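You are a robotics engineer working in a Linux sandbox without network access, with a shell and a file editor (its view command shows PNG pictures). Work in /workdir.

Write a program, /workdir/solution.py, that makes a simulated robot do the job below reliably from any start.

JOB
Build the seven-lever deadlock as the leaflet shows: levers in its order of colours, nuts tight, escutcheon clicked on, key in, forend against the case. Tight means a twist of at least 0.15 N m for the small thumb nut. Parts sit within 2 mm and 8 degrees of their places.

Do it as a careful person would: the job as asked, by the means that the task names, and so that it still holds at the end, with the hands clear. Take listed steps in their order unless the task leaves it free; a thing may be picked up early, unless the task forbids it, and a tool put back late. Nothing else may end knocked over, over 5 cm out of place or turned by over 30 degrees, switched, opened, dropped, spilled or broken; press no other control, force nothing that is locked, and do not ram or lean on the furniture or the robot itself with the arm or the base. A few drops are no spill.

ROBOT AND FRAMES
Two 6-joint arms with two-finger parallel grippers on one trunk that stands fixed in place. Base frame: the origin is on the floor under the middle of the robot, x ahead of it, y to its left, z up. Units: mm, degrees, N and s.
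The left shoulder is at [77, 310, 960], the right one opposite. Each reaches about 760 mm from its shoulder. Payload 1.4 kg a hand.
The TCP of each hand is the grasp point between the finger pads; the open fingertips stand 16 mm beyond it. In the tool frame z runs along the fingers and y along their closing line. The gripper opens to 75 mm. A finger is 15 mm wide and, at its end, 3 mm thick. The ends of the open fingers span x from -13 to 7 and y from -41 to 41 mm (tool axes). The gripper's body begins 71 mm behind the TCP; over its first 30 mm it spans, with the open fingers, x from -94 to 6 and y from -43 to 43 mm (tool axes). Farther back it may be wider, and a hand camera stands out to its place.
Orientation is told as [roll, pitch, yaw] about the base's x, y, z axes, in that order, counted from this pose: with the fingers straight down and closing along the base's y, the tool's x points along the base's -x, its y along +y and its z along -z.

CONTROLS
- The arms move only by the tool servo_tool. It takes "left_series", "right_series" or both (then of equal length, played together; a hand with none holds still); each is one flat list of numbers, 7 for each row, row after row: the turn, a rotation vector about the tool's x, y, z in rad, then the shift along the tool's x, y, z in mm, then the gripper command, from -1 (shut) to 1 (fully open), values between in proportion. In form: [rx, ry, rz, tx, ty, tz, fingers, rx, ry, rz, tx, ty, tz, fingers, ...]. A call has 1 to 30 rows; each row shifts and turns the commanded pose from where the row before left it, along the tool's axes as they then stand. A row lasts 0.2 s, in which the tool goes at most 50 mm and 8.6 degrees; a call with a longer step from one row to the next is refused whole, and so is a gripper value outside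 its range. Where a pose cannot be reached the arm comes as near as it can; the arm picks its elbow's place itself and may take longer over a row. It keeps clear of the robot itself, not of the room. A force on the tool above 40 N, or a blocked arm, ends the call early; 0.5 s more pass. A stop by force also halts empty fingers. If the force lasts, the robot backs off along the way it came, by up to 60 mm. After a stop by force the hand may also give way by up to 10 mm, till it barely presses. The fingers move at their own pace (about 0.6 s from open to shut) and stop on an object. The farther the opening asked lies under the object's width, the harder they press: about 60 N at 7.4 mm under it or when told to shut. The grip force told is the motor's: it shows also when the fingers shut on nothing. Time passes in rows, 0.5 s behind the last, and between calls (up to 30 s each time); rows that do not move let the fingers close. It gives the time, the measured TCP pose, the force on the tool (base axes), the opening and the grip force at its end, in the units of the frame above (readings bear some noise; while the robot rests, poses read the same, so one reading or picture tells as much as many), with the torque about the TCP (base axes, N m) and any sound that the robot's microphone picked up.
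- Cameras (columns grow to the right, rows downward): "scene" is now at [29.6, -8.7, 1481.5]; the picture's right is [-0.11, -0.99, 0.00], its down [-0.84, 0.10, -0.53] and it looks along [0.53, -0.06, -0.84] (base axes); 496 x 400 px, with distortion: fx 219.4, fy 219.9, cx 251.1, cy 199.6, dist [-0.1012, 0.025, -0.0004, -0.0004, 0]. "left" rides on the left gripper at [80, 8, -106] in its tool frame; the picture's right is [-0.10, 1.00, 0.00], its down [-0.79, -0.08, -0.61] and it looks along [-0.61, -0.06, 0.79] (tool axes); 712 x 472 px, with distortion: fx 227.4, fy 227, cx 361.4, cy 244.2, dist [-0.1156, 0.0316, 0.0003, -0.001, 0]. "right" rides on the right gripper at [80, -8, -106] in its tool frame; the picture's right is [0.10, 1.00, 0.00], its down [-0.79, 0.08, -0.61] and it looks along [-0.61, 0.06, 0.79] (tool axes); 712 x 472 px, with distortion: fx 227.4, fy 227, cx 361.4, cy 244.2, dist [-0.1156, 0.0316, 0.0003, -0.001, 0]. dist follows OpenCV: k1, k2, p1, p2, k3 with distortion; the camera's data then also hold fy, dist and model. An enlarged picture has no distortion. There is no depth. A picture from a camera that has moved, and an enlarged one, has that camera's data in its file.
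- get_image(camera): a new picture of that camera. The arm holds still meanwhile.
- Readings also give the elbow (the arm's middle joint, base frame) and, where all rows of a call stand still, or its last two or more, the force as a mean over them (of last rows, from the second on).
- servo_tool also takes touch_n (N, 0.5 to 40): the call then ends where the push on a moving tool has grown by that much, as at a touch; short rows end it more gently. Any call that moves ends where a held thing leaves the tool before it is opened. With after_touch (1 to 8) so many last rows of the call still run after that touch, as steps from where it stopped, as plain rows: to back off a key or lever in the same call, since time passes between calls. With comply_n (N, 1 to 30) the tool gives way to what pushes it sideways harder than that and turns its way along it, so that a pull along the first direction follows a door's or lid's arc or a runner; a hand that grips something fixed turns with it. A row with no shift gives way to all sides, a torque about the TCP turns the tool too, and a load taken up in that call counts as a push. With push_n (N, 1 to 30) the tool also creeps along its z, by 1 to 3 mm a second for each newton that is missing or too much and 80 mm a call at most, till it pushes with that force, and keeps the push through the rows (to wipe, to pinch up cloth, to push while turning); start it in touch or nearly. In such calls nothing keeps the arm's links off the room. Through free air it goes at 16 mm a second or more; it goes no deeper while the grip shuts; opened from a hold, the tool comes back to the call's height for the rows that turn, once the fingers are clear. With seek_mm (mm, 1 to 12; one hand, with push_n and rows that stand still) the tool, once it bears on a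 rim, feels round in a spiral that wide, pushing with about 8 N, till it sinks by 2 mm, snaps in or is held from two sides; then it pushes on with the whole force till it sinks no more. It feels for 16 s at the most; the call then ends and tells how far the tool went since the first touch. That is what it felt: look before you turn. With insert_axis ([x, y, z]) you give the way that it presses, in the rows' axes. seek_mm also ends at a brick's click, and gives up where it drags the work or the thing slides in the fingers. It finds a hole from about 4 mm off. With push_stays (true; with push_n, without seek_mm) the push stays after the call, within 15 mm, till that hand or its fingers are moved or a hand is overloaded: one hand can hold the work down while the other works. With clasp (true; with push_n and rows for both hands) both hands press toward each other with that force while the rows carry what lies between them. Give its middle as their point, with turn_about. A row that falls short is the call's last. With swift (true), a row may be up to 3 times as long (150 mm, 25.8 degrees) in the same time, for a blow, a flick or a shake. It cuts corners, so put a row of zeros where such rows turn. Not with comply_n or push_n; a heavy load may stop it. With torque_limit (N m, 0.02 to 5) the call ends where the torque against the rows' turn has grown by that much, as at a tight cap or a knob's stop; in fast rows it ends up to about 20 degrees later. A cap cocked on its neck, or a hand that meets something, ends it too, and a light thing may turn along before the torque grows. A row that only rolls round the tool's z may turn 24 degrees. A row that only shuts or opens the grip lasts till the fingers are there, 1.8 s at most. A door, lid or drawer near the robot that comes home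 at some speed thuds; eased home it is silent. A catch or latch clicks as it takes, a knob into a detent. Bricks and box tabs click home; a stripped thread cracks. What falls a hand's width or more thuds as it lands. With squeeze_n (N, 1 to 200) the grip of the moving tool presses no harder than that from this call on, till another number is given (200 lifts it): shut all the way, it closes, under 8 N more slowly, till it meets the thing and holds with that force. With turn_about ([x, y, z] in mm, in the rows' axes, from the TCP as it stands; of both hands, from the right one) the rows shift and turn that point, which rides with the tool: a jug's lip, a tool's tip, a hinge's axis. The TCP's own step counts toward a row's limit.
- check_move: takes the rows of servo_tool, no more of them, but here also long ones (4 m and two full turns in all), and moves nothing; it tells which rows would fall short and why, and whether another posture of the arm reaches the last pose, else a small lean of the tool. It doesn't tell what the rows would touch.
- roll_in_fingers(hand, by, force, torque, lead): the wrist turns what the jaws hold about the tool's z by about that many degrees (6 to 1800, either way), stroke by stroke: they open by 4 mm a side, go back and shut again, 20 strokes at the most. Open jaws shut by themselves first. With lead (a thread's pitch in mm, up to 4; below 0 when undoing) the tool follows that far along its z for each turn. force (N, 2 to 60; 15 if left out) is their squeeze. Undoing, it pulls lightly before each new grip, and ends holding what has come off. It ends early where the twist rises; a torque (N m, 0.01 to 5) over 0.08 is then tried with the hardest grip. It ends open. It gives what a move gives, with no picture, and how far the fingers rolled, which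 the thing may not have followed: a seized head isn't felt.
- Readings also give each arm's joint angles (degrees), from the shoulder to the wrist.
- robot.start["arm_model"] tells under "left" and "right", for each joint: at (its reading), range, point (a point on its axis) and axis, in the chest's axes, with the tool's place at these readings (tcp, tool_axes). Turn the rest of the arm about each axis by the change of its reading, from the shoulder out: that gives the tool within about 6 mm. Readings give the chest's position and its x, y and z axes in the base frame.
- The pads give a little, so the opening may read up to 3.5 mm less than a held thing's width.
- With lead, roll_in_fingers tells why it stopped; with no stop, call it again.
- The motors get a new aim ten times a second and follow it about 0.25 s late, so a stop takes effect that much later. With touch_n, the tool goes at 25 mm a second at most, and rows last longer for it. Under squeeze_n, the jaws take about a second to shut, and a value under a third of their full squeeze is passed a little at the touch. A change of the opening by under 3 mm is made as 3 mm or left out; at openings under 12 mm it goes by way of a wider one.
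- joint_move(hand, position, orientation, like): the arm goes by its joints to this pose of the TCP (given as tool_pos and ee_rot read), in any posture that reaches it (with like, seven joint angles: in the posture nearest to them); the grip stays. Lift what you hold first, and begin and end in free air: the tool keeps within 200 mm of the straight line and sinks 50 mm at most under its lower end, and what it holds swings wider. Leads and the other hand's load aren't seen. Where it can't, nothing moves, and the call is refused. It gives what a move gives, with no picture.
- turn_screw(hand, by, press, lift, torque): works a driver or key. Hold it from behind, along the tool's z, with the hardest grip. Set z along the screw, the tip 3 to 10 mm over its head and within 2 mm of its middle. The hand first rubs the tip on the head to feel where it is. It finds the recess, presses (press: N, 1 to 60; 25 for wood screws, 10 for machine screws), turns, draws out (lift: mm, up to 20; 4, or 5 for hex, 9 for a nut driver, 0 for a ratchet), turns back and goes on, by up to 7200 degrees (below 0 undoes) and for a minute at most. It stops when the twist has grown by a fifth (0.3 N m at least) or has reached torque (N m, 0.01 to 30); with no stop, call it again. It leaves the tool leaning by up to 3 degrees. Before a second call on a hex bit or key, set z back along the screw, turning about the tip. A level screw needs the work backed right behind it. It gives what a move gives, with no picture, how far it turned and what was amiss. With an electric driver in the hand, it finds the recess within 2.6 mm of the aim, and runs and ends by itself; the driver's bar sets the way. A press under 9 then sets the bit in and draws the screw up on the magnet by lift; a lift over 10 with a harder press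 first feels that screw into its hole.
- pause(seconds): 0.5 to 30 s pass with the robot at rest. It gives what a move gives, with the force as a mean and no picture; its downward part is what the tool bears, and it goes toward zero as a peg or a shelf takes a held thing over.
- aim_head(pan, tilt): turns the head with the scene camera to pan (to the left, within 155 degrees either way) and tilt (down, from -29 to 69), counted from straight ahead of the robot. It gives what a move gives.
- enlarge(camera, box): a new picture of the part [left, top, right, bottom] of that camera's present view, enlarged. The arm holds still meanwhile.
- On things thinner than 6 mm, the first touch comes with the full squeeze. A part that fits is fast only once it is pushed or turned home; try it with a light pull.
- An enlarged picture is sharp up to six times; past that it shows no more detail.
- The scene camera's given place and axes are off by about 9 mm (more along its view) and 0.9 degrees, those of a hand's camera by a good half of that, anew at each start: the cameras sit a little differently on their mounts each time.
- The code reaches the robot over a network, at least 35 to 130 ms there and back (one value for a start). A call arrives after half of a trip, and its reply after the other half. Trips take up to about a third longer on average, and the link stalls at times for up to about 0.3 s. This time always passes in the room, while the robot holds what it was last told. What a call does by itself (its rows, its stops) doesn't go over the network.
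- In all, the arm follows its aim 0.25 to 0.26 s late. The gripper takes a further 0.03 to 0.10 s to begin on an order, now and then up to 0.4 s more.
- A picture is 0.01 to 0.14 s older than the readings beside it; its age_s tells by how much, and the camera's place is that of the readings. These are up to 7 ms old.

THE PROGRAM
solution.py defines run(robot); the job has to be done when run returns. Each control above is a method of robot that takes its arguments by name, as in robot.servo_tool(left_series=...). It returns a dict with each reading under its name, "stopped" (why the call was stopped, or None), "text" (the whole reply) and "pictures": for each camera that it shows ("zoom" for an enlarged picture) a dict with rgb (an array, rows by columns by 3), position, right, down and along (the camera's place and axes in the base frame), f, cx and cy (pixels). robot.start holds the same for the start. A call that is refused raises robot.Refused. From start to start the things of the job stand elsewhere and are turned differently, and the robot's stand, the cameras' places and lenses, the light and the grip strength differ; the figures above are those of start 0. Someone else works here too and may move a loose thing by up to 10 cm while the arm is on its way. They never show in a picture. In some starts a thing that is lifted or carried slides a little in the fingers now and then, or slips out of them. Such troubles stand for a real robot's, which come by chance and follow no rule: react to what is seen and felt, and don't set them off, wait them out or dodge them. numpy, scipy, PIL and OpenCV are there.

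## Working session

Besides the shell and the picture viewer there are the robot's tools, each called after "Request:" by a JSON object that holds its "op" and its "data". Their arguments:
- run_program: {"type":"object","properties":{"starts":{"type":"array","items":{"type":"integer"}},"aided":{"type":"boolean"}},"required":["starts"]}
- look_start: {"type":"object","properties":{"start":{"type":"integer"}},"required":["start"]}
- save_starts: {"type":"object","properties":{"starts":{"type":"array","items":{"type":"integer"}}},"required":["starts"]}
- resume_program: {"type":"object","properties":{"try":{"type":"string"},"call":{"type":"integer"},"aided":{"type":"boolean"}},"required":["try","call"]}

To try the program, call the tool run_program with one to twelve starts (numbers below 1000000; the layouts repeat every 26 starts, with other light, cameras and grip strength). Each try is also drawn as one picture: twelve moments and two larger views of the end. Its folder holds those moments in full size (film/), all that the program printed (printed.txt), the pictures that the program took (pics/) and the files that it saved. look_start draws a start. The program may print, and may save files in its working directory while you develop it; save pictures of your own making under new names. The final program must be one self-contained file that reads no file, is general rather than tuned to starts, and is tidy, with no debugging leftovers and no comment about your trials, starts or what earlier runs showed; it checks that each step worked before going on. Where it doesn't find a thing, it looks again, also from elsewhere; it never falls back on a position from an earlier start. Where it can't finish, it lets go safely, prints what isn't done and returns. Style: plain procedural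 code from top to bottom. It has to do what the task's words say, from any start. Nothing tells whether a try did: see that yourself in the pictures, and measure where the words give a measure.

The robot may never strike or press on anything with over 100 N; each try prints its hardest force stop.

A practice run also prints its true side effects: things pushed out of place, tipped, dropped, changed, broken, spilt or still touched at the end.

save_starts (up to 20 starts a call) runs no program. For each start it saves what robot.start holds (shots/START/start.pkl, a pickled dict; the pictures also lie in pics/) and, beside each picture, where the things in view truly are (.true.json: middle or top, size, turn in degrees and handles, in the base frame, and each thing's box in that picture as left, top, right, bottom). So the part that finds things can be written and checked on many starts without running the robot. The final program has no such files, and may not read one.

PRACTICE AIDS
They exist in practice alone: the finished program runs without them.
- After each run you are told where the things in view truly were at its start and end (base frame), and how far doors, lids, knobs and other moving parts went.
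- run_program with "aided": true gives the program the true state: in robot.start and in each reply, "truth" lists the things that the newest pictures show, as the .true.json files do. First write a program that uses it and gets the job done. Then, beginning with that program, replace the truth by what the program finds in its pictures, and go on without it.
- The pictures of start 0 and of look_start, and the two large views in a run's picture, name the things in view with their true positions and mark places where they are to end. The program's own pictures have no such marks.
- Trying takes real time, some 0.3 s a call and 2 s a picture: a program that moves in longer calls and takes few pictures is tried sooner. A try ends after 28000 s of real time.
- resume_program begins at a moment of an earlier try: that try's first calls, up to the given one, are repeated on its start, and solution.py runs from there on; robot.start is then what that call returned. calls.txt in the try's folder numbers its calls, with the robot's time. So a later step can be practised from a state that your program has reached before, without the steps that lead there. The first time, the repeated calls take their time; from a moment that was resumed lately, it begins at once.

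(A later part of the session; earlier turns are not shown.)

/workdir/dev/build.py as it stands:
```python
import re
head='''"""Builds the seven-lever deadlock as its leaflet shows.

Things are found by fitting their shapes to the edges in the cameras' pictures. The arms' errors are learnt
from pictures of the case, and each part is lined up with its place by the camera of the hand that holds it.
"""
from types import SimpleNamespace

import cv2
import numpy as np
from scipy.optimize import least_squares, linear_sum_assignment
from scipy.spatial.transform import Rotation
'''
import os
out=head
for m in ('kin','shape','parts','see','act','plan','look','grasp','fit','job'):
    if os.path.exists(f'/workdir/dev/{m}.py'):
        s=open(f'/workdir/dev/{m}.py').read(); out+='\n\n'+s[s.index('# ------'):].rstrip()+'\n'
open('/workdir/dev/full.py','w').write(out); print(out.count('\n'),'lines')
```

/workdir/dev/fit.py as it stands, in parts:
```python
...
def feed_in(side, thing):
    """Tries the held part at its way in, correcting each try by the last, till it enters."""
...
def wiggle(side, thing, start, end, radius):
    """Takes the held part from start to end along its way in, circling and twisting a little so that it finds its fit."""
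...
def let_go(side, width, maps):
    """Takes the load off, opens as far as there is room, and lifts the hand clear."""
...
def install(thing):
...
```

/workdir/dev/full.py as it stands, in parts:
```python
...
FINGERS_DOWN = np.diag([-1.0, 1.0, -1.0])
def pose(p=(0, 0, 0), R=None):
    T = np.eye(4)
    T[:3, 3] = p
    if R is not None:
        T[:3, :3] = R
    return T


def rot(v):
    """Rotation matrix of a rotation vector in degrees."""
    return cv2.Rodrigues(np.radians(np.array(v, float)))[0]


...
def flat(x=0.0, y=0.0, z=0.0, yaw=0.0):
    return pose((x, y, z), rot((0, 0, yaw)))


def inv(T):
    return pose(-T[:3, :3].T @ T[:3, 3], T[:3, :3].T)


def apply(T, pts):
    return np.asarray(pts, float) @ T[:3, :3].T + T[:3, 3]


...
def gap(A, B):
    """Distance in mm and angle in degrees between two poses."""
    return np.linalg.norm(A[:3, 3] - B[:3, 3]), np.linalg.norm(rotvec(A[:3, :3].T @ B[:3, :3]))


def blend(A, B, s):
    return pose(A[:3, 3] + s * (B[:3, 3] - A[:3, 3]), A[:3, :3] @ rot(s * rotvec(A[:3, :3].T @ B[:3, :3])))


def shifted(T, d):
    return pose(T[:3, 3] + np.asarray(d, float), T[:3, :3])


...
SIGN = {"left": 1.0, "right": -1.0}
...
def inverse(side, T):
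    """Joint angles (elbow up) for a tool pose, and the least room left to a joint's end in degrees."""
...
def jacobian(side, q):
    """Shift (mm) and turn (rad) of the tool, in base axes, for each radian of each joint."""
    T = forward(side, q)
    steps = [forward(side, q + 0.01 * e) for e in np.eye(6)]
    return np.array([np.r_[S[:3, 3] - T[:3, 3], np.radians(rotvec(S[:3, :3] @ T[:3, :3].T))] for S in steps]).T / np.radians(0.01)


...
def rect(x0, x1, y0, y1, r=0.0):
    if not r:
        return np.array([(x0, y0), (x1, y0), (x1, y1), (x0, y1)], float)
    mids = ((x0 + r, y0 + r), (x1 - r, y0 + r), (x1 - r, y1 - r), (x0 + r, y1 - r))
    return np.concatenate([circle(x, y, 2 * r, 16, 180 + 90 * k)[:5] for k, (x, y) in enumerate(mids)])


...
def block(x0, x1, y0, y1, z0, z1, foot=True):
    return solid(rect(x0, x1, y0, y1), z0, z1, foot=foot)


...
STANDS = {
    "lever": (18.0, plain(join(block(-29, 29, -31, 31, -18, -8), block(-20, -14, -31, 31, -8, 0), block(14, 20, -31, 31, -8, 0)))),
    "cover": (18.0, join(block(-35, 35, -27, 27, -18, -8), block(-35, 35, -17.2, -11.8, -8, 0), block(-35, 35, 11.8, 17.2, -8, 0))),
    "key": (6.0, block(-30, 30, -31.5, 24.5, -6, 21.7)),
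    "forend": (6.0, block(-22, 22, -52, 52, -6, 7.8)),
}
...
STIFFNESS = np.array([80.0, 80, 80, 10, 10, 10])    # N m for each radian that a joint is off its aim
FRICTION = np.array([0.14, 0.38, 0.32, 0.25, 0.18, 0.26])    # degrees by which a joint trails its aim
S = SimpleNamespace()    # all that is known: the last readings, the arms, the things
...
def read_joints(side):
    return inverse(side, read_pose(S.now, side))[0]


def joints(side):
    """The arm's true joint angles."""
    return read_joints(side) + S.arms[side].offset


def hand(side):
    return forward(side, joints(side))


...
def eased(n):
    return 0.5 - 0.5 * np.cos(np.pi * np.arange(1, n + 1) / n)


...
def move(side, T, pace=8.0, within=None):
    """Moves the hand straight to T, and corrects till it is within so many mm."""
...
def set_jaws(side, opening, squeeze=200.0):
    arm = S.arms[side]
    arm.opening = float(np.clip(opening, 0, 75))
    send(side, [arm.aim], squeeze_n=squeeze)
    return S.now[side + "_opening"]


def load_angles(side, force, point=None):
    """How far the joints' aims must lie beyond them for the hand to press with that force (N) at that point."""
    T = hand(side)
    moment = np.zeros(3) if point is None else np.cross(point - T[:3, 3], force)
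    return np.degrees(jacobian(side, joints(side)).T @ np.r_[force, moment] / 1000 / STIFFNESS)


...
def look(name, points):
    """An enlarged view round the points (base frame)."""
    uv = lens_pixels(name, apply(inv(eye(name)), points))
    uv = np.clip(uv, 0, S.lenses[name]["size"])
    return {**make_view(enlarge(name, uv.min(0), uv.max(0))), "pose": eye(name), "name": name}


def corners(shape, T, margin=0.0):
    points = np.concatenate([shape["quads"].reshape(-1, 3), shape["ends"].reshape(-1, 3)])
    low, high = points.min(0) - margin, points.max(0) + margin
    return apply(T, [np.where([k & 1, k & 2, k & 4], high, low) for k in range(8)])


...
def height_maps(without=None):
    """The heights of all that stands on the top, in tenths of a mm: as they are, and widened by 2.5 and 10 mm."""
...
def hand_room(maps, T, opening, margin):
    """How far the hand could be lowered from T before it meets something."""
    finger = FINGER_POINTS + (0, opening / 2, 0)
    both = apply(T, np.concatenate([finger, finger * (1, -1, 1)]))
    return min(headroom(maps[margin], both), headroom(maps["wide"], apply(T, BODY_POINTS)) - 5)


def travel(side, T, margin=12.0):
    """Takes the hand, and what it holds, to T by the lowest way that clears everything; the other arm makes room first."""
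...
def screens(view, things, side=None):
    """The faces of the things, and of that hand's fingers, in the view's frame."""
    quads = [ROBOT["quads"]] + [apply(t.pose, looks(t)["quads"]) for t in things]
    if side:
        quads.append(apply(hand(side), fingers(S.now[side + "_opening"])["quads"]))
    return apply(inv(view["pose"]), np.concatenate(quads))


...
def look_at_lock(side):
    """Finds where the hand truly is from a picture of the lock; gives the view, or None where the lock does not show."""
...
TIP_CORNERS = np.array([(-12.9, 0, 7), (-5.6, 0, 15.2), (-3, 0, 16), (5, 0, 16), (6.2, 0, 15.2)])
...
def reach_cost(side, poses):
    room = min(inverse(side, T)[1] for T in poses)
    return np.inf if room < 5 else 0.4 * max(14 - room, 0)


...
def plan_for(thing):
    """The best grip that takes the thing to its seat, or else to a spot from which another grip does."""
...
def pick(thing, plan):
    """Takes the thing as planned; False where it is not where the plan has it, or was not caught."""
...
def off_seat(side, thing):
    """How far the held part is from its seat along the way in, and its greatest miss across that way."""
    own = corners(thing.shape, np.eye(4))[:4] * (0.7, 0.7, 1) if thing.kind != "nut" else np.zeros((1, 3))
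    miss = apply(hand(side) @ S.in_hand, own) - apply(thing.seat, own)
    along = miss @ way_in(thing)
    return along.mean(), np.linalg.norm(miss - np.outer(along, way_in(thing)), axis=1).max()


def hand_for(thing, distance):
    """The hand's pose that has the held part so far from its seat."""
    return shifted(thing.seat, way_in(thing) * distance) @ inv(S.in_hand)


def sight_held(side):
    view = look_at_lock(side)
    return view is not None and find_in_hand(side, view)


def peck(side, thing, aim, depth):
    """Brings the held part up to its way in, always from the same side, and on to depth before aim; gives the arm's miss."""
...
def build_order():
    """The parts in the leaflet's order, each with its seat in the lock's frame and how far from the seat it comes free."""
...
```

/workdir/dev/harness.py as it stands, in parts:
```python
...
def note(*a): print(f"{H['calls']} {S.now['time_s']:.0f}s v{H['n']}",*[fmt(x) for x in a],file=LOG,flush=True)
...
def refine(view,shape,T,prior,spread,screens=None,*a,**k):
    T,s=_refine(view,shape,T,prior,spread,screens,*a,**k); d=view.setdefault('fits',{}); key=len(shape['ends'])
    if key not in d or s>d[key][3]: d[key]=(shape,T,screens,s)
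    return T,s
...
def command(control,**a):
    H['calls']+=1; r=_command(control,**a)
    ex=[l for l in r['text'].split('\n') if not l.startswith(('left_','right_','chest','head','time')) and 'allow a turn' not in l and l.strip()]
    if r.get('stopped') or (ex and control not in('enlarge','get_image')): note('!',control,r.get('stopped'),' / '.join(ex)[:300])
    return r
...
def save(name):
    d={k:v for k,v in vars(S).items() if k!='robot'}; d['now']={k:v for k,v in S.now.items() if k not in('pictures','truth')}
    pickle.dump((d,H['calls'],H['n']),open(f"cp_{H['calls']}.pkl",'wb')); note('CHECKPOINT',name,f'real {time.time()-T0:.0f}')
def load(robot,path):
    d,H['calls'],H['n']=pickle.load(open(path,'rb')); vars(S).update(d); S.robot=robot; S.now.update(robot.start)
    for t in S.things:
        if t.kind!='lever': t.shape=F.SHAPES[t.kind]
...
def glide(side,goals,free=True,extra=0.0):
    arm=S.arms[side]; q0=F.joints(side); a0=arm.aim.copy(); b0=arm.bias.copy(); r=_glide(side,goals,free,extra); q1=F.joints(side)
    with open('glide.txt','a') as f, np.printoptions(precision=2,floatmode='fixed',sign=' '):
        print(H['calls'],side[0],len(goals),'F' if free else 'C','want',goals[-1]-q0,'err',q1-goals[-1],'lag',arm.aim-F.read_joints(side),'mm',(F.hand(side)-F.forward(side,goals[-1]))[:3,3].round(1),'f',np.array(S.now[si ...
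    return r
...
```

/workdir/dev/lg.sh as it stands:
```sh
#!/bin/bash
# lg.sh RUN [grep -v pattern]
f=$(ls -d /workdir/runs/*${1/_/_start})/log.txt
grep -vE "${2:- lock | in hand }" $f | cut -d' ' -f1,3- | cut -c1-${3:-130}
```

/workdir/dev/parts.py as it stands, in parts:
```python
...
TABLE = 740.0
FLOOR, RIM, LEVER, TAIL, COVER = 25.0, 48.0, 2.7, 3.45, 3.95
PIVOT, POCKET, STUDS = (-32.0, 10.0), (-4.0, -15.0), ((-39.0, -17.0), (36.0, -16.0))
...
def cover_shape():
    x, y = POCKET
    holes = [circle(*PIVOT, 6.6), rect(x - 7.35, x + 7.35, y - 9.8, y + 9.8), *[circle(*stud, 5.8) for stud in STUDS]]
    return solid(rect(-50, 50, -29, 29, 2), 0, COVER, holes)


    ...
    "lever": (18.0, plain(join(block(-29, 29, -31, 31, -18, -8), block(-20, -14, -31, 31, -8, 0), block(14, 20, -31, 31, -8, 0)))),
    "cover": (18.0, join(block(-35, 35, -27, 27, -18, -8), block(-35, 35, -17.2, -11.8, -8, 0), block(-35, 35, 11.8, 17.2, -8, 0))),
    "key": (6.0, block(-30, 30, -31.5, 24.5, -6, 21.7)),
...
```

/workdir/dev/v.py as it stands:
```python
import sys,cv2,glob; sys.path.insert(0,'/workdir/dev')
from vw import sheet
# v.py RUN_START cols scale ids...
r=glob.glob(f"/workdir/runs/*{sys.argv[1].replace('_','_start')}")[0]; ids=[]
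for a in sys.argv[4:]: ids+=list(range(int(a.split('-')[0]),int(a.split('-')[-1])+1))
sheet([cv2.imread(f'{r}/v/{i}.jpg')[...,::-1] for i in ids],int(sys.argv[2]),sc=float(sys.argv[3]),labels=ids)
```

```bash
cd /workdir/dev; python3 - <<'E'
s=open('parts.py').read()
s=s.replace("block(-35, 35, -17.2, -11.8, -8, 0), block(-35, 35, 11.8, 17.2, -8, 0)","block(-35, 35, -17.9, -12.1, -8, 0), block(-35, 35, 12.1, 17.9, -8, 0)")
s=s.replace("25.0, 48.0, 2.7, 3.45, 3.95","25.0, 48.0, 2.62, 3.5, 4.0").replace("rect(x - 7.35, x + 7.35, y - 9.8, y + 9.8)","rect(x - 7.4, x + 7.4, y - 9.85, y + 9.85)")
open('parts.py','w').write(s)
E
python3 build.py; grep -o '"name": "small thumb nut"[^}]*' ../shots/4/pics/000_scene.true.json; cat > ../solution.py <<'E'
import sys; sys.path.insert(0,'/workdir/dev')
from harness import *
@guard
def run(robot):
    load(robot,'/workdir/runs/020_start4/cp_295.pkl')
    t=S.order[10]; plan=F.plan_for(t); side=plan.side; note(side,plan.grip.pose,plan.here,plan.there)
    note(F.pick(t,plan)); t.seat=plan.seat
    F.travel(side,F.shifted(F.hand_for(t,t.clear+4),(0,0,6))); F.sight_held(side)
    lead=np.zeros(3)
    for k in range(4):
        P=F.peck(side,t,F.shifted(t.seat,lead),t.clear+(-6 if k else 2)); m=P[:3,3]-t.seat[:3,3]; m[2]=0; lead-=0.8*m
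        F.sight_held(side); note('peck',F.off_seat(side,t),S.now[side+'_wrist_force'],F.joints(side))
    save('nut on')
    for k in range(3):
        r=F.command('roll_in_fingers',hand=side,by=360,lead=1.0); note('roll',F.hand(side),S.now[side+'_opening'],F.joints(side))
        v=F.look(side,F.corners(t.shape,t.seat,20))
E
```

```text
1437 lines
"name": "small thumb nut", "centre": [262.0, -148.0, 745.0], "size": [21.0, 21.0, 11.0], "yaw": -124.0, "tilt": 0, "foot_top_z": [740.0, 751.0], "box": [304, 258, 312, 267]
"name": "small thumb nut", "centre": [476.0, -383.0, 745.0], "size": [21.0, 21.0, 11.0], "yaw": -64.0, "tilt": 0, "foot_top_z": [740.0, 751.0], "box": [376, 194, 384, 201]
```

Request:
{"op": "resume_program", "data": {"try": "020_start4", "call": 295}}

```text
start 4: the program ran to its end; ended at 927 s after 26 calls; force stops 0; side effects: lev case is still touched; picture: runs/021_start4/film.png
truly, at the start (base frame, mm): deadlock slide middle [294.0, 26.0, 751.0], turned 102.0 degrees; key guide middle [452.0, -313.0, 751.0], turned 174.0 degrees; deadlock lever middle [365.0, 241.0, 759.0], turned 179.0 degrees; deadlock lever middle [513.0, 305.0, 759.0], turned -177.0 degrees; deadlock lever middle [371.0, 357.0, 759.0], turned 178.0 degrees; deadlock lever middle [526.0, 190.0, 759.0], turned -172.0 degrees; deadlock lever middle [362.0, 183.0, 759.0], turned 174.0 degrees; deadlock lever middle [368.0, 299.0, 759.0], turned 178.0 degrees; deadlock lever middle [520.0, 247.0, 759.0], turned -172.0 degrees; deadlock cover middle [344.0, -174.0, 760.0], turned -121.0 degrees; deadlock key middle [538.0, -81.0, 781.0], turned -104.0 degrees; deadlock forend middle [547.0, -292.0, 763.0], turned -98.0 degrees; small thumb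 nut middle [262.0, -148.0, 745.0], turned -124.0 degrees; small thumb nut middle [476.0, -383.0, 745.0], turned -64.0 degrees; keyhole escutcheon middle [373.0, -308.0, 746.0], turned -67.0 degrees; cover rest middle [344.0, -174.0, 749.0], turned -121.0 degrees
truly, at the end (base frame, mm): deadlock slide middle [445.0, -19.0, 776.0], turned -90.0 degrees; key guide middle [420.0, -1.0, 776.0], turned -90.0 degrees; deadlock lever middle [446.0, 4.0, 770.0], turned -89.0 degrees; deadlock lever middle [430.0, 4.0, 780.0], turned -92.0 degrees; deadlock lever middle [446.0, 4.0, 775.0], turned -89.0 degrees; deadlock lever middle [460.0, -8.0, 777.0], turned -90.0 degrees; deadlock lever middle [362.0, 183.0, 759.0], turned 175.0 degrees; deadlock lever middle [446.0, 4.0, 773.0], turned -89.0 degrees; deadlock lever middle [446.0, 4.0, 778.0], turned -89.0 degrees; deadlock cover middle [514.0, 24.0, 749.0], turned -70.0 degrees; deadlock forend middle [547.0, -292.0, 763.0], turned -98.0 degrees; small thumb nut middle [262.0, -148.0, 745.0], turned -124.0 degrees; small thumb nut middle [151.0, -118.0, 51.0], turned 63.0 degrees; keyhole escutcheon middle [373.0, -308.0, 746.0], turned -67.0 degrees; key stand middle [535.0, -80.0, 754.0], turned -104.0 degrees; cover rest middle [344.0, -174.0, 749.0], turned -121.0 degrees
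```

```bash
cd /workdir; cut -c1-330 runs/021_start4/log.txt
```

```text
295 617s v86 right [0.4 0.0 19.0|0.0 180.0 0.0] 0.00 0.00
297 624s v87 locate nut (0.64) [-2.3 -0.5 -1.5|-0.0 0.4 0.3]
301 635s v87 at grip [-0.6 -0.3 -0.7|0.1 -0.3 -0.1]
302 636s v87 gripped 19.50 20.50
304 638s v88 in hand nut 0.68 [0.4 0.1 -1.2|-0.4 1.1 0.0]
304 638s v88 True
307 646s v89 lock 0.50 [-2.0 -1.9 0.2|0.1 0.4 0.3]
307 646s v89 in hand nut 0.79 [-0.0 -0.1 -0.1|-0.1 0.3 0.0]
309 651s v90 lock 0.46 [1.6 1.6 0.1|0.2 0.2 -0.1]
309 651s v90 in hand nut 0.79 [-0.0 -0.0 -0.0|-0.1 0.3 0.0]
309 651s v90 peck (12.44 1.72) (-0.30 0.60 0.00) [38.3 56.7 55.6 68.  91.9 97.5]
311 656s v91 lock 0.47 [-0.2 0.5 -0.1|0.1 0.1 0.1]
311 656s v91 in hand nut 0.76 [-0.2 0.0 -0.1|-0.1 0.5 -0.0]
311 656s v91 peck (5.11 0.46) (0.60 0.80 1.80) [38.2 56.9 57.  66.2 91.9 97.9]
313 661s v92 lock 0.46 [0.5 -0.0 0.7|0.1 0.0 -0.0]
313 661s v92 in hand nut 0.72 [-0.2 0.0 -0.0|-0.2 0.5 -0.0]
313 661s v92 peck (5.34 0.65) (2.90 2.40 -0.40) [38.4 56.4 57.8 65.5 92.5 97.8]
315 665s v93 lock 0.46 [-0.5 0.2 -0.7|0.0 0.0 0.0]
315 665s v93 in hand nut 0.74 [-0.1 -0.1 0.0|-0.1 0.6 -0.0]
315 665s v93 peck (5.54 0.19) (1.20 2.00 2.20) [38.6 56.2 58.  65.4 93.2 98. ]
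315 665s v93 CHECKPOINT nut on real 677
316 730s v93 ! roll_in_fingers None fingers rolled: 3.0 / strokes: 3
316 730s v93 roll [425.6 33.0 816.6|115.5 136.2 -1.1] 74.70 [ 38.4  52.5  65.7  62.2  91.5 119. ]
318 803s v94 ! roll_in_fingers the grip shut on nothing heard: thud, thud / fingers rolled: 1.0 / strokes: 1 / stopped: the grip shut on nothing
318 803s v94 roll [426.3 32.8 813.5|115.3 136.2 -0.4] 4.50 [ 38.3  52.3  66.8  60.8  91.5 118.8]
320 926s v95 ! roll_in_fingers the arm has no room for the strokes fingers rolled: 0.0 / strokes: 3 / stopped: the arm has no room for the strokes
320 926s v95 roll [436.9 34.8 802.8|114.0 136.3 2.2] 32.70 [ 37.8  53.8  66.6  57.7  91.9 117.6]
```

```bash
cd /workdir; python3 dev/v.py 21_4 3 0.6 89 91 93 94 95 96; sed -n '290,325p' runs/021_start4/calls.txt | tr '\n' ';'; echo; sed -n '290,297p' runs/020_start4/calls.txt | tr '\n' ';'; for n in 50 75 100 150 200 250; do sed -n ${n}p runs/020_start4/calls.txt runs/021_start4/calls.txt -s | tr '\n' ';'; done
```

```text
290 611.9 s servo_tool;291 612.9 s servo_tool;292 613.8 s servo_tool;293 616.2 s servo_tool;294 617.2 s servo_tool;295 617.4 s enlarge;296 623.9 s servo_tool;297 624.0 s enlarge;298 625.5 s servo_tool;299 629.4 s servo_tool;300 631.2 s servo_tool;301 635.2 s servo_tool;302 636.5 s servo_tool;303 638.3 s servo_tool;304 638.4 s enlarge;305 645.3 s servo_tool;306 646.5 s servo_tool;307 646.5 s enlarge;308 651.1 s servo_tool;309 651.4 s enlarge;310 655.9 s servo_tool;311 656.1 s enlarge;312 660.6 s servo_tool;313 660.8 s enlarge;314 665.3 s servo_tool;315 665.5 s enlarge;316 730.5 s roll_in_fingers;317 730.8 s enlarge;318 802.7 s roll_in_fingers;319 802.7 s enlarge;320 926.5 s roll_in_fingers;321 926.6 s enlarge;
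290 599.2 s servo_tool;291 600.1 s servo_tool;292 601.1 s servo_tool;293 603.5 s servo_tool;294 604.4 s servo_tool;295 604.6 s enlarge;296 611.7 s servo_tool;297 617.0 s servo_tool;50 78.8 s enlarge;50 78.8 s enlarge;75 132.5 s enlarge;75 132.5 s enlarge;100 189.4 s enlarge;100 189.4 s enlarge;150 292.8 s servo_tool;150 292.8 s servo_tool;200 402.1 s servo_tool;200 402.1 s servo_tool;250 506.3 s servo_tool;250 518.6 s servo_tool;
```

View /workdir/pics/m.png

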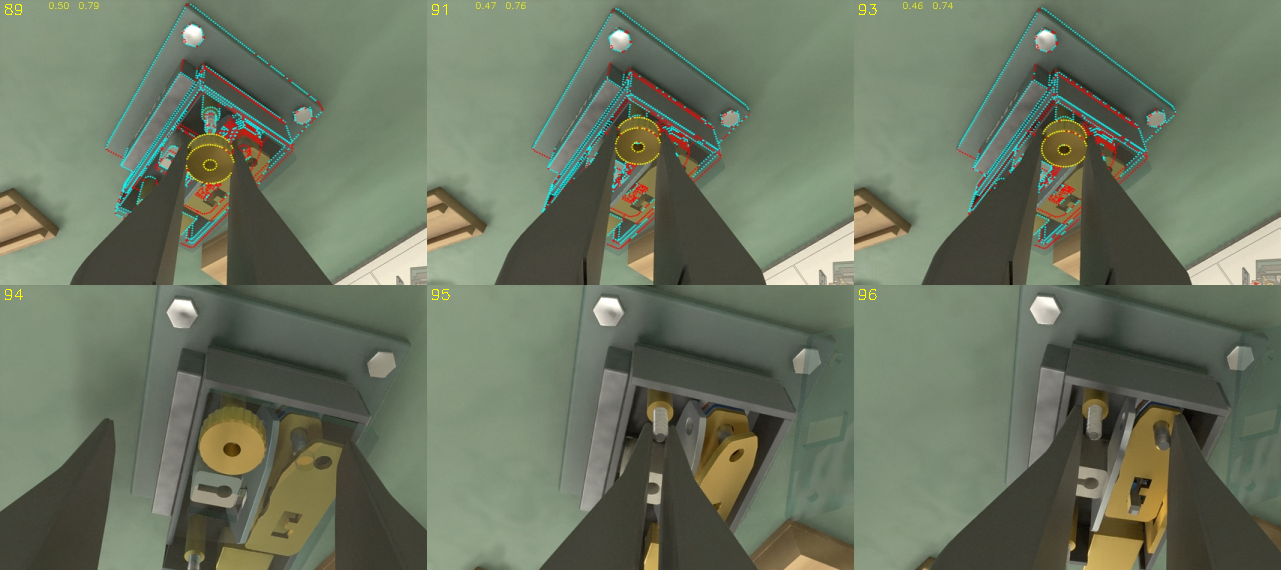

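```bash
cd /workdir/dev; cat >> fit.py <<'E'


def press(side, force, point, ahead=3.0):
    """Leans on what the hand touches at the point with a force (N), then eases off; True where a click was heard."""
    start = hand(side)
    goal = inverse(side, shifted(start, ahead * force / np.linalg.norm(force)))[0]
    load = load_angles(side, force, point)
    glide(side, [goal] * 14, False, np.outer(np.r_[eased(11), 1, 1, 1], load))
    click = "click" in S.now["text"]
    note("press", force, S.now[side + "_wrist_force"], (hand(side) - start)[:3, 3], gap(hand(side), start)[1], click)
    glide(side, [joints(side)] * 7, False, np.outer(1 - eased(7), load))
    return click or "click" in S.now["text"]


def stroke_for(nut):
    """The arm, and the poses of its longest clockwise stroke round a nut."""
    maps, best = height_maps(nut), (0, None, None)
    for side in SIGN:
        for lean in (0, -15, -30, -45, 15, 30):
            G = pose(R=FINGERS_DOWN @ rot((0, lean, 0))) @ flat(-0.4, 0, -10)
            G = shifted(G, (0, 0, 5 - apply(G, TIP_CORNERS)[:, 2].min()))
            run = []
            for yaw in range(180, -181, -10):
                T = flat(*nut.seat[:3, 3], yaw) @ G
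                free = reach_cost(side, (T, shifted(T, (0, 0, 20)))) < 2.5 and hand_room(maps, T, 40, "near") > 2
                run = run[-15:] + [T] if free else []
                worth = len(run) - 0.06 * abs(lean) + 3 * (side == S.working) * (len(run) > 8)
                if len(run) > 3 and worth > best[0]:
                    best = (worth, side, run)
    return best[1:]


def twist_on(side):
    """The clockwise twist about the vertical (N m) that the wrist exerts."""
    arm = S.arms[side]
    torque = STIFFNESS * np.radians(arm.aim - arm.bias - arm.way * FRICTION - read_joints(side))
    return -np.linalg.solve(jacobian(side, joints(side))[3:, 3:].T, torque[3:])[2]
E
python3 build.py; cat > ../solution.py <<'E'
import sys; sys.path.insert(0,'/workdir/dev')
from harness import *
def on_stud(t):
    plan=F.plan_for(t); side=plan.side; note(side,plan.grip.pose,plan.here,plan.there)
    note(F.pick(t,plan)); t.seat=plan.seat
    F.travel(side,F.shifted(F.hand_for(t,t.clear+4),(0,0,6))); F.sight_held(side); F.feed_in(side,t)
    for k in range(2):
        d=F.off_seat(side,t)[0]; F.wiggle(side,t,d,d-6,0); note('down',F.off_seat(side,t),S.now[side+'_wrist_force'])
    return side,plan
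@guard
def run(robot):
    load(robot,'/workdir/runs/017_start4/cp_75.pkl'); S.order=F.build_order()
    for t in S.things:
        if t.kind=='cover': t.stand=F.STANDS['cover'][1]
    for t in (S.order[1],S.order[9]):
        F.install(t); save(t.kind)
    t=S.order[10]; side,plan=on_stud(t); d=F.off_seat(side,t)[0]
    F.let_go(side,plan.grip.width,F.height_maps()); t.pose=F.shifted(t.seat,(0,0,d)); save('nut on')
    side,run=F.stroke_for(t); note(side,len(run),run[0],run[-1]); S.arms[side].opening=40
    F.travel(side,F.shifted(run[0],(0,0,20))); F.look_at_lock(side); F.move(side,run[0],3,within=1.5)
    n=0
    for k in range(20):
        v=F.look_at_lock(side); g=F.inv(v['pose'])@t.pose
        T,s=F.refine(v,t.shape,g,g,(.3,.3,.01,.5,.5,3),F.screens(v,[],side)); t.pose=v['pose']@T
        sq=(10,10,15,25,40,60,200)[n]
        F.set_jaws(side,0,sq); z0=F.hand(side)[2,3]
        qs=[F.inverse(side,F.shifted(F.blend(a,b,s),(0,0,-2.5)))[0] for a,b in zip(run,run[1:]) for s in (0.7,)]+[F.inverse(side,F.shifted(run[-1],(0,0,-2.5)))[0]]
        F.glide(side,qs,False); tw=F.twist_on(side)
        note('stroke',k,'h',t.pose[2,3]-t.seat[2,3],s,'sq',sq,S.now[side+'_gripper_force'],'dz',F.hand(side)[2,3]-z0,'twist',tw,S.now[side+'_moment'],S.now[side+'_wrist_force'],S.now[side+'_opening'])
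        F.glide(side,[F.joints(side)]*2,False); F.set_jaws(side,40); F.glide(side,[F.inverse(side,T)[0] for T in run[::-1]])
        if tw>0.1 or n: n+=1
        if n==7: break
    print(list(S.now))
E
```

```text
1474 lines
```

Request:
{"op": "resume_program", "data": {"try": "017_start4", "call": 75}}

```text
start 4: the program ran to its end; ended at 165 s after 13 calls; force stops 0; side effects: none; picture: runs/022_start4/film.png
truly, at the start (base frame, mm): deadlock slide middle [294.0, 26.0, 751.0], turned 102.0 degrees; key guide middle [452.0, -313.0, 751.0], turned 174.0 degrees; deadlock lever middle [365.0, 241.0, 759.0], turned 179.0 degrees; deadlock lever middle [513.0, 305.0, 759.0], turned -177.0 degrees; deadlock lever middle [371.0, 357.0, 759.0], turned 178.0 degrees; deadlock lever middle [526.0, 190.0, 759.0], turned -172.0 degrees; deadlock lever middle [362.0, 183.0, 759.0], turned 174.0 degrees; deadlock lever middle [368.0, 299.0, 759.0], turned 178.0 degrees; deadlock lever middle [520.0, 247.0, 759.0], turned -172.0 degrees; deadlock cover middle [344.0, -174.0, 760.0], turned -121.0 degrees; deadlock key middle [538.0, -81.0, 781.0], turned -104.0 degrees; deadlock forend middle [547.0, -292.0, 763.0], turned -98.0 degrees; small thumb nut middle [262.0, -148.0, 745.0], turned -124.0 degrees; small thumb nut middle [476.0, -383.0, 745.0], turned -64.0 degrees; keyhole escutcheon middle [373.0, -308.0, 746.0], turned -67.0 degrees; cover rest middle [344.0, -174.0, 749.0], turned -121.0 degrees
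truly, at the end (base frame, mm): deadlock slide middle [294.0, 28.0, 751.0], turned 101.0 degrees; key guide middle [420.0, -1.0, 776.0], turned -90.0 degrees; deadlock lever middle [365.0, 241.0, 759.0], turned 179.0 degrees; deadlock lever middle [513.0, 305.0, 759.0], turned -177.0 degrees; deadlock lever middle [371.0, 357.0, 759.0], turned 178.0 degrees; deadlock lever middle [526.0, 190.0, 759.0], turned -172.0 degrees; deadlock lever middle [362.0, 183.0, 759.0], turned 174.0 degrees; deadlock lever middle [368.0, 299.0, 759.0], turned 178.0 degrees; deadlock lever middle [520.0, 247.0, 759.0], turned -172.0 degrees; deadlock cover middle [344.0, -174.0, 760.0], turned -121.0 degrees; deadlock key middle [538.0, -81.0, 781.0], turned -104.0 degrees; deadlock forend middle [547.0, -292.0, 763.0], turned -98.0 degrees; small thumb nut middle [262.0, -148.0, 745.0], turned -124.0 degrees; small thumb nut middle [476.0, -383.0, 745.0], turned -64.0 degrees; keyhole escutcheon middle [373.0, -308.0, 746.0], turned -67.0 degrees; key stand middle [535.0, -80.0, 754.0], turned -104.0 degrees
Traceback (most recent call last):
  File "/workdir/dev/harness.py", line 61, in run
    try: f(robot)
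         ~^^^^^^^
  File "solution.py", line 16, in run
    F.install(t); save(t.kind)
    ~~~~~~~~~^^^
  File "/workdir/dev/full.py", line 1391, in install
    return put_in(plan.side, thing, plan.grip.width)
  File "/workdir/dev/full.py", line 1371, in put_in
    raise Stuck("lost it")
full.Stuck: lost it
```

```bash
cd /workdir; dev/lg.sh 22_4 ' lock | in hand |gripped|peck 0|at grip' 140| head -120
```

```text
75 v23 plan slide right [49.5 0.0 19.3|-0.0 -168.0 -0.0] 12.00 2.46 3.06 43.60 None
77 v24 locate slide (0.86) [0.8 0.0 3.6|-0.0 0.3 0.6]
82 v24 ! servo_tool stopped in row 6 (right hand): the held thing left the tool; the commanded pose is now the measured one stopped in row 6
Traceback recent call last):
 File "/workdir/dev/harness.py", line 61, in run
   try: f(robot)
        ~^^^^^^^
 File "solution.py", line 16, in run
   F.install(t); save(t.kind)
   ~~~~~~~~~^^^
 File "/workdir/dev/full.py", line 1391, in install
   return put_in(plan.side, thing, plan.grip.width)
 File "/workdir/dev/full.py", line 1371, in put_in
   raise Stuck("lost it")
full.Stuck: it
```

```bash
cd /workdir/dev && ls && wc -l kin.py shape.py parts.py see.py act.py plan.py look.py grasp.py fit.py job.py && cat parts.py act.py
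```

```text
__pycache__
act.py
build.py
c3.py
c4.py
c5.py
c6.py
c7.py
c8.py
case2.pkl
case3.pkl
caseT.pkl
crops.pkl
dbg.py
e1.py
e2.py
f1.py
fing.pkl
fit.py
full.py
grasp.py
harness.py
job.py
k1.py
kin.py
layouts.pkl
lg.sh
look.py
lv.py
m1.py
m2.py
m3.py
old.py
old_files
p1.py
parts.py
plan.py
rob0.py
s1.py
s2.py
s3.py
s4.py
see.py
shape.py
v.py
vw.py
w2.py
  126 kin.py
   96 shape.py
  121 parts.py
  195 see.py
  164 act.py
   90 plan.py
  310 look.py
  154 grasp.py
  170 fit.py
   46 job.py
 1472 total
from shape import *

# ---------------------------------------------------------------- the kit
# Each part's frame lies under its middle, with the axes that it has in the lock.
# The lock's frame lies on the table under the case: x runs toward the bolt, y toward the levers.
TABLE = 740.0
FLOOR, RIM, LEVER, TAIL, COVER = 25.0, 48.0, 2.62, 3.5, 4.0
PIVOT, POCKET, STUDS = (-32.0, 10.0), (-4.0, -15.0), ((-39.0, -17.0), (36.0, -16.0))
PIVOT_TOP, STUD_TOP = 51.4, 63.1
SHEET = rect(-210, 210, 0, 297)
PANEL_X, PANEL_Y, PANEL_W, PANEL_H = -200.7, 8.6, 66.9, 86.0
BELLIES = ((1.2, 6.5), (2.1, 7.5), (2.9, 9.0), (3.6, 10.3), (4.3, 11.0))


def upright(shape):
    """Stands a shape that was drawn lying down on edge: its x, y and z become y, z and x."""
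    return placed(shape, pose(R=[[0, 0, 1], [1, 0, 0], [0, 1, 0]]))


def case_shape():
    x, y = POCKET
    wall = [(-50, -29), (-47.24, -29), (-47.24, 26.24), (47.24, 26.24), (47.24, 23.57), (50, 23.57), (50, 29), (-50, 29)]
    return join(cushion(-65.9, 43.4, -51.27, 51.27, -0.5, 7.6, 2.15),
                *[solid(circle(-56.24, side * 41.12, 12, 6, -7.5), 7, 11.36) for side in (-1, 1)],
                block(-41.87, 31.84, -38.6, -29.35, 7, 28.9), block(-41.87, 31.84, 29.35, 38.6, 7, 28.9),
                block(-46, 37.5, -28.1, 28.1, 7, 21.8), block(-50, 50, -29, 29, 21.8, FLOOR),
                solid(wall, FLOOR, 47.6), block(-47.24, 47.24, -29, -26.24, FLOOR, 33.5), block(47.24, 50, -29, -3.4, FLOOR, 47.6),
                solid(rect(x - 9.6, x + 9.6, y - 10.6, y + 10.6), FLOOR, FLOOR + 4, [rect(x - 8.9, x + 8.9, y - 9.9, y + 9.9)]),
                pin(*PIVOT, 6, FLOOR, PIVOT_TOP, 4.16, 1.92), upright(pin(-16.8, 35.5, 4, 50, 59, 2.4, 1.6)),
                *[solid(circle(*stud, 9.07), FLOOR, RIM) for stud in STUDS], *[pin(*stud, 5, RIM, STUD_TOP, 3, 1.2) for stud in STUDS])


def lever_shape(cut):
    depth, half = BELLIES[cut]
    belly = [(5 + half * t, -12 + depth * (1 - t * t)) for t in np.linspace(-1, 1, 7)]
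    edge = [(-31, 5.8), (-31, -5.8), (-25, -9), (-14, -12), *belly, (30, -12), (31, -10.5), (31, 9), (27, 12), (-14, 12), (-25, 9)]
    low, high = 0.95 * (cut - 2) - 2, 0.95 * (cut - 2) + 2
    gate = [(3.8, -4), (9.6, -4), (9.6, low), (14, low), (14, -4), (19.8, -4), (19.8, 4), (14, 4), (14, high), (9.6, high), (9.6, 4), (3.8, 4)]
    return solid(edge, 0, LEVER, [circle(-23, 0, 6.5), gate])


def slide_shape():
    tail = [(-53.5, -10), (-22.6, -10), (-22.6, -6), (-12.3, -6), (-12.3, -10), (22.75, -10), (22.75, 10), (-53.5, 10)]
    stump = [(z, rect(-5.5 - r, -5.5 + r, -r, r)) for z, r in ((TAIL, 2.43), (20.8, 2.43), (22.4, 1.45))]
    return join(solid(tail, 0, TAIL, [rect(-49, -35.45, -3.5, 3.5)]), loft(stump), block(22.75, 53.5, -12.85, 12.85, 0, 13.3))


def cover_shape():
    x, y = POCKET
    holes = [circle(*PIVOT, 6.6), rect(x - 7.4, x + 7.4, y - 9.85, y + 9.85), *[circle(*stud, 5.8) for stud in STUDS]]
    return solid(rect(-50, 50, -29, 29, 2), 0, COVER, holes)


def key_shape():
    bow = circle(0, 0, 2, 32) * (12.8, 11) + (0, 59)
    return join(solid(circle(0, 0, 5.5), 0, 48), block(-1.2, 1.2, -9.5, -2.5, 1, 20), solid(circle(0, 0, 7.9), 38, 39.5),
                upright(solid(bow, -1.85, 1.85, [circle(0, 62.6, 7.6)])))


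def forend_shape():
    holes = [rect(-3.5, 23.5, 6, 21.5), circle(-17, 17, 6.2), circle(-37, 17, 4.8), circle(37, 17, 4.8)]
    return upright(solid(rect(-44, 44, 0, 34, 3), -2, 2, holes))


def leaflet_shape():
    """The leaflet's sheet, in its own plane, with the lines between its panels."""
    xs, ys = PANEL_X + PANEL_W * np.arange(7), PANEL_Y + PANEL_H * np.arange(4)
    lines = [[(xs[0], y), (xs[-1], y)] for y in ys] + [[(x, ys[int(k in (3, 5))]), (x, ys[-1])] for k, x in enumerate(xs)]
    lines += list(zip(SHEET, np.roll(SHEET, -1, 0)))
    strips = [np.c_[rect(-210, 210, y, y + 9), np.full(4, -0.5)] for y in range(0, 297, 9)]
    return {"quads": np.array(strips), "ends": np.pad(np.array(lines), ((0, 0), (0, 0), (0, 1))),
            "sides": np.tile([(0, 0, 1.0), (0, 0, -1.0)], (len(lines), 1, 1))}


def finger_shape():
    levels = ((-48, -66, 6.5, 1.5, 23), (-32, -46, 6.5, 1.0, 16.2), (-10.6, -27.8, 6.5, 0.2, 7.2), (7, -12.9, 6.5, 0, 3.85),
              (15.16, -5.6, 6.16, 0, 2.5), (16, -3.05, 5, 0.64, 2.3))
    return loft([(z, rect(back, front, inner, outer)) for z, back, front, inner, outer in levels], foot=False)


def fingers(opening):
    """Both fingers in the tool's frame."""
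    one = placed(SHAPES["finger"], flat(y=opening / 2))
    other = placed(one, np.diag([1.0, -1, 1, 1]))
    return {**join(one, {**other, "quads": other["quads"][:, ::-1]}), "crease": -2}


SHAPES = {
    "case": case_shape(),
    "leaflet": leaflet_shape(),
    "guide": solid(rect(-8, 8, -9, 9, 2), 0, 22, [keyhole(3.5, 6.5, 3.3, -7)]),
    "slide": slide_shape(),
    "lever": lever_shape(2),
    "cover": cover_shape(),
    "nut": join(loft([(2.75, circle(0, 0, 20.3, 48)), (11, circle(0, 0, 19.95, 48))], [circle(0, 0, 5.4)]), solid(circle(0, 0, 12), 0, 2.75)),
    "escutcheon": join(solid(rect(-10.8, 10.8, -13.3, 13.3, 6.7), 4, 12, [keyhole(3.4, 6.55, 3.3, -7.2)]), block(-7, 7, -9, 9, 0, 4)),
    "key": key_shape(),
    "forend": forend_shape(),
    "finger": finger_shape(),
}
# What some of the parts rest on at first, in the part's frame, and how high it holds them.
STANDS = {
    "lever": (18.0, plain(join(block(-29, 29, -31, 31, -18, -8), block(-20, -14, -31, 31, -8, 0), block(14, 20, -31, 31, -8, 0)))),
    "cover": (18.0, join(block(-35, 35, -27, 27, -18, -8), block(-35, 35, -17.9, -12.1, -8, 0), block(-35, 35, 12.1, 17.9, -8, 0))),
    "key": (6.0, block(-30, 30, -31.5, 24.5, -6, 21.7)),
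    "forend": (6.0, block(-22, 22, -52, 52, -6, 7.8)),
}
# Flat outlines by which each kind is searched for on the whole top.
MARKS = {
    "case": SHAPES["case"],
    "guide": solid(rect(-8, 8, -9, 9, 2), 21.5, 22, [keyhole(3.5, 6.5, 3.3, -7)]),
    "slide": solid(rect(-53.5, 22.75, -10, 10), 3, TAIL, [rect(-49, -35.5, -3.5, 3.5)]),
    "lever": SHAPES["lever"],
    "cover": solid(rect(-50, 50, -29, 29, 2), 3, COVER),
    "nut": solid(circle(0, 0, 20), 10.5, 11, [circle(0, 0, 5.4)]),
    "escutcheon": solid(rect(-10.8, 10.8, -13.3, 13.3, 6.7), 11.5, 12, [keyhole(3.4, 6.55, 3.3, -7.2)]),
    "key": block(-30, 30, -31.5, 24.5, 21.2, 21.7),
    "forend": block(-22, 22, -52, 52, 7.3, 7.8),
}
# The plate that carries the arms, and the head's mast.
ROBOT = plain(join(block(-100, 168, -410, 410, 880, 893), block(-100, 70, -50, 50, 893, 1300)))
from types import SimpleNamespace
from parts import *
from see import *

# ---------------------------------------------------------------- working the robot
STIFFNESS = np.array([80.0, 80, 80, 10, 10, 10])    # N m for each radian that a joint is off its aim
FRICTION = np.array([0.14, 0.38, 0.32, 0.25, 0.18, 0.26])    # degrees by which a joint trails its aim
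S = SimpleNamespace()    # all that is known: the last readings, the arms, the things


class Stuck(Exception):
    """The job cannot go on."""


def command(control, **args):
    reply = getattr(S.robot, control)(**args)
    S.now.update(reply)
    return reply


def read_joints(side):
    return inverse(side, read_pose(S.now, side))[0]


def joints(side):
    """The arm's true joint angles."""
    return read_joints(side) + S.arms[side].offset


def hand(side):
    return forward(side, joints(side))


def camera(side):
    return hand(side) @ S.arms[side].mount


def anchor(side):
    """Sets the arm's aim afresh, near where it is."""
    arm = S.arms[side]
    arm.aim = read_joints(side) + arm.bias
    T = forward(side, arm.aim)
    turn = Rotation.from_matrix(T[:3, :3] @ FINGERS_DOWN).as_euler("xyz", degrees=True)
    try:
        command("joint_move", hand=side, position=T[:3, 3].tolist(), orientation=turn.tolist(), like=S.now[side + "_joint angles"])
    except S.robot.Refused:
        arm.aim = read_joints(side)


def send(side, aims, **options):
    """Plays joint aims as rows; False where the arm was stopped or fell short."""
    arm = S.arms[side]
    rows, q, C = [], arm.aim, forward(side, arm.aim)
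    for aim in np.clip(aims, Q_LOW, Q_HIGH):
        mm, degrees = gap(C, forward(side, aim))
        n = int(max(mm / 40, degrees / 7.5)) + 1
        for k in range(n):
            T = forward(side, q + (aim - q) * (k + 1) / n)
            D, C = inv(C) @ T, T
            rows.append([*np.radians(rotvec(D[:3, :3])), *D[:3, 3], arm.opening / 37.5 - 1])
        q = aim
    for k in range(0, len(rows), 30):
        reply = command("servo_tool", **{side + "_series": np.ravel(rows[k:k + 30]).tolist()}, **options)
        if reply["stopped"] or "out of reach" in reply["text"]:
            arm.aim, arm.lost = read_joints(side), True
            return False
    arm.aim = q
    return True


def glide(side, goals, free=True, extra=0.0):
    """Leads the arm through true joint angles, aiming ahead of them by the joints' friction and sag, and by extra."""
    arm = S.arms[side]
    q, aims = joints(side), []
    for goal, more in zip(goals, np.broadcast_to(extra, (len(goals), 6))):
        arm.way = np.clip(arm.way + (goal - q) / 0.04, -1, 1)
        aims.append(goal - arm.offset + arm.bias + arm.way * FRICTION + more)
        q = goal
    done = send(side, aims)
    if done and free:
        arm.bias = np.clip(arm.bias + 0.4 * (q - joints(side)), -3, 3)
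    return done


def eased(n):
    return 0.5 - 0.5 * np.cos(np.pi * np.arange(1, n + 1) / n)


def line(side, A, B, pace):
    """Joint angles along a straight way, about pace mm a row."""
    mm, degrees = gap(A, B)
    return [inverse(side, blend(A, B, s))[0] for s in eased(int(max(mm / pace, degrees / 4)) + 2)]


def settle(side, T):
    """Brings the hand to T from close by, with a fading shake that frees the joints from their friction."""
    arm, goal = S.arms[side], inverse(side, T)[0]
    shake = [FRICTION * (1, 1, -1, 1, 1, 1) * size * (-1) ** k for k, size in enumerate(np.linspace(2.3, 0.7, 8)) for _ in range(2)]
    arm.way = np.zeros(6)
    done = send(side, [goal - arm.offset + arm.bias + step for step in (*shake, 0)])
    if done:
        arm.bias = np.clip(arm.bias + 0.7 * (goal - joints(side)), -3, 3)
    return done


def move(side, T, pace=8.0, within=None):
    """Moves the hand straight to T, and corrects till it is within so many mm."""
    if gap(hand(side), T)[0] > 4 or within is None:
        if not glide(side, line(side, hand(side), T, pace)):
            return False
    for _ in range(3):
        if within is None or gap(hand(side), T)[0] < within:
            break
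        if not settle(side, T):
            return False
    return True


def set_jaws(side, opening, squeeze=200.0):
    arm = S.arms[side]
    arm.opening = float(np.clip(opening, 0, 75))
    send(side, [arm.aim], squeeze_n=squeeze)
    return S.now[side + "_opening"]


def load_angles(side, force, point=None):
    """How far the joints' aims must lie beyond them for the hand to press with that force (N) at that point."""
    T = hand(side)
    moment = np.zeros(3) if point is None else np.cross(point - T[:3, 3], force)
    return np.degrees(jacobian(side, joints(side)).T @ np.r_[force, moment] / 1000 / STIFFNESS)


def lens_pixels(name, P):
    """Where points (camera frame) lie in a camera's plain picture."""
    lens = S.lenses[name]
    xy = np.clip(P[:, :2] / np.maximum(P[:, 2:], 10), -2, 2)
    r2 = (xy ** 2).sum(1, keepdims=True)
    return xy * (1 + lens["dist"][0] * r2 + lens["dist"][1] * r2 ** 2) * lens["f"] + (lens["cx"], lens["cy"])


def enlarge(name, low, high):
    """An enlarged picture that holds the pixels from low to high."""
    size = S.lenses[name]["size"]
    half = size * np.clip(((high - low) / size).max(), 1 / 6, 1) / 2
    mid = np.clip((low + high) / 2, half, size - half)
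    return command("enlarge", camera=name, box=[int(v) for v in (*(mid - half), *(mid + half))])["pictures"]["zoom"]


def eye(name):
    """The true pose of a camera."""
    return S.head if name == "scene" else camera(name)


def look(name, points):
    """An enlarged view round the points (base frame)."""
    uv = lens_pixels(name, apply(inv(eye(name)), points))
    uv = np.clip(uv, 0, S.lenses[name]["size"])
    return {**make_view(enlarge(name, uv.min(0), uv.max(0))), "pose": eye(name), "name": name}


def corners(shape, T, margin=0.0):
    points = np.concatenate([shape["quads"].reshape(-1, 3), shape["ends"].reshape(-1, 3)])
    low, high = points.min(0) - margin, points.max(0) + margin
    return apply(T, [np.where([k & 1, k & 2, k & 4], high, low) for k in range(8)])
```

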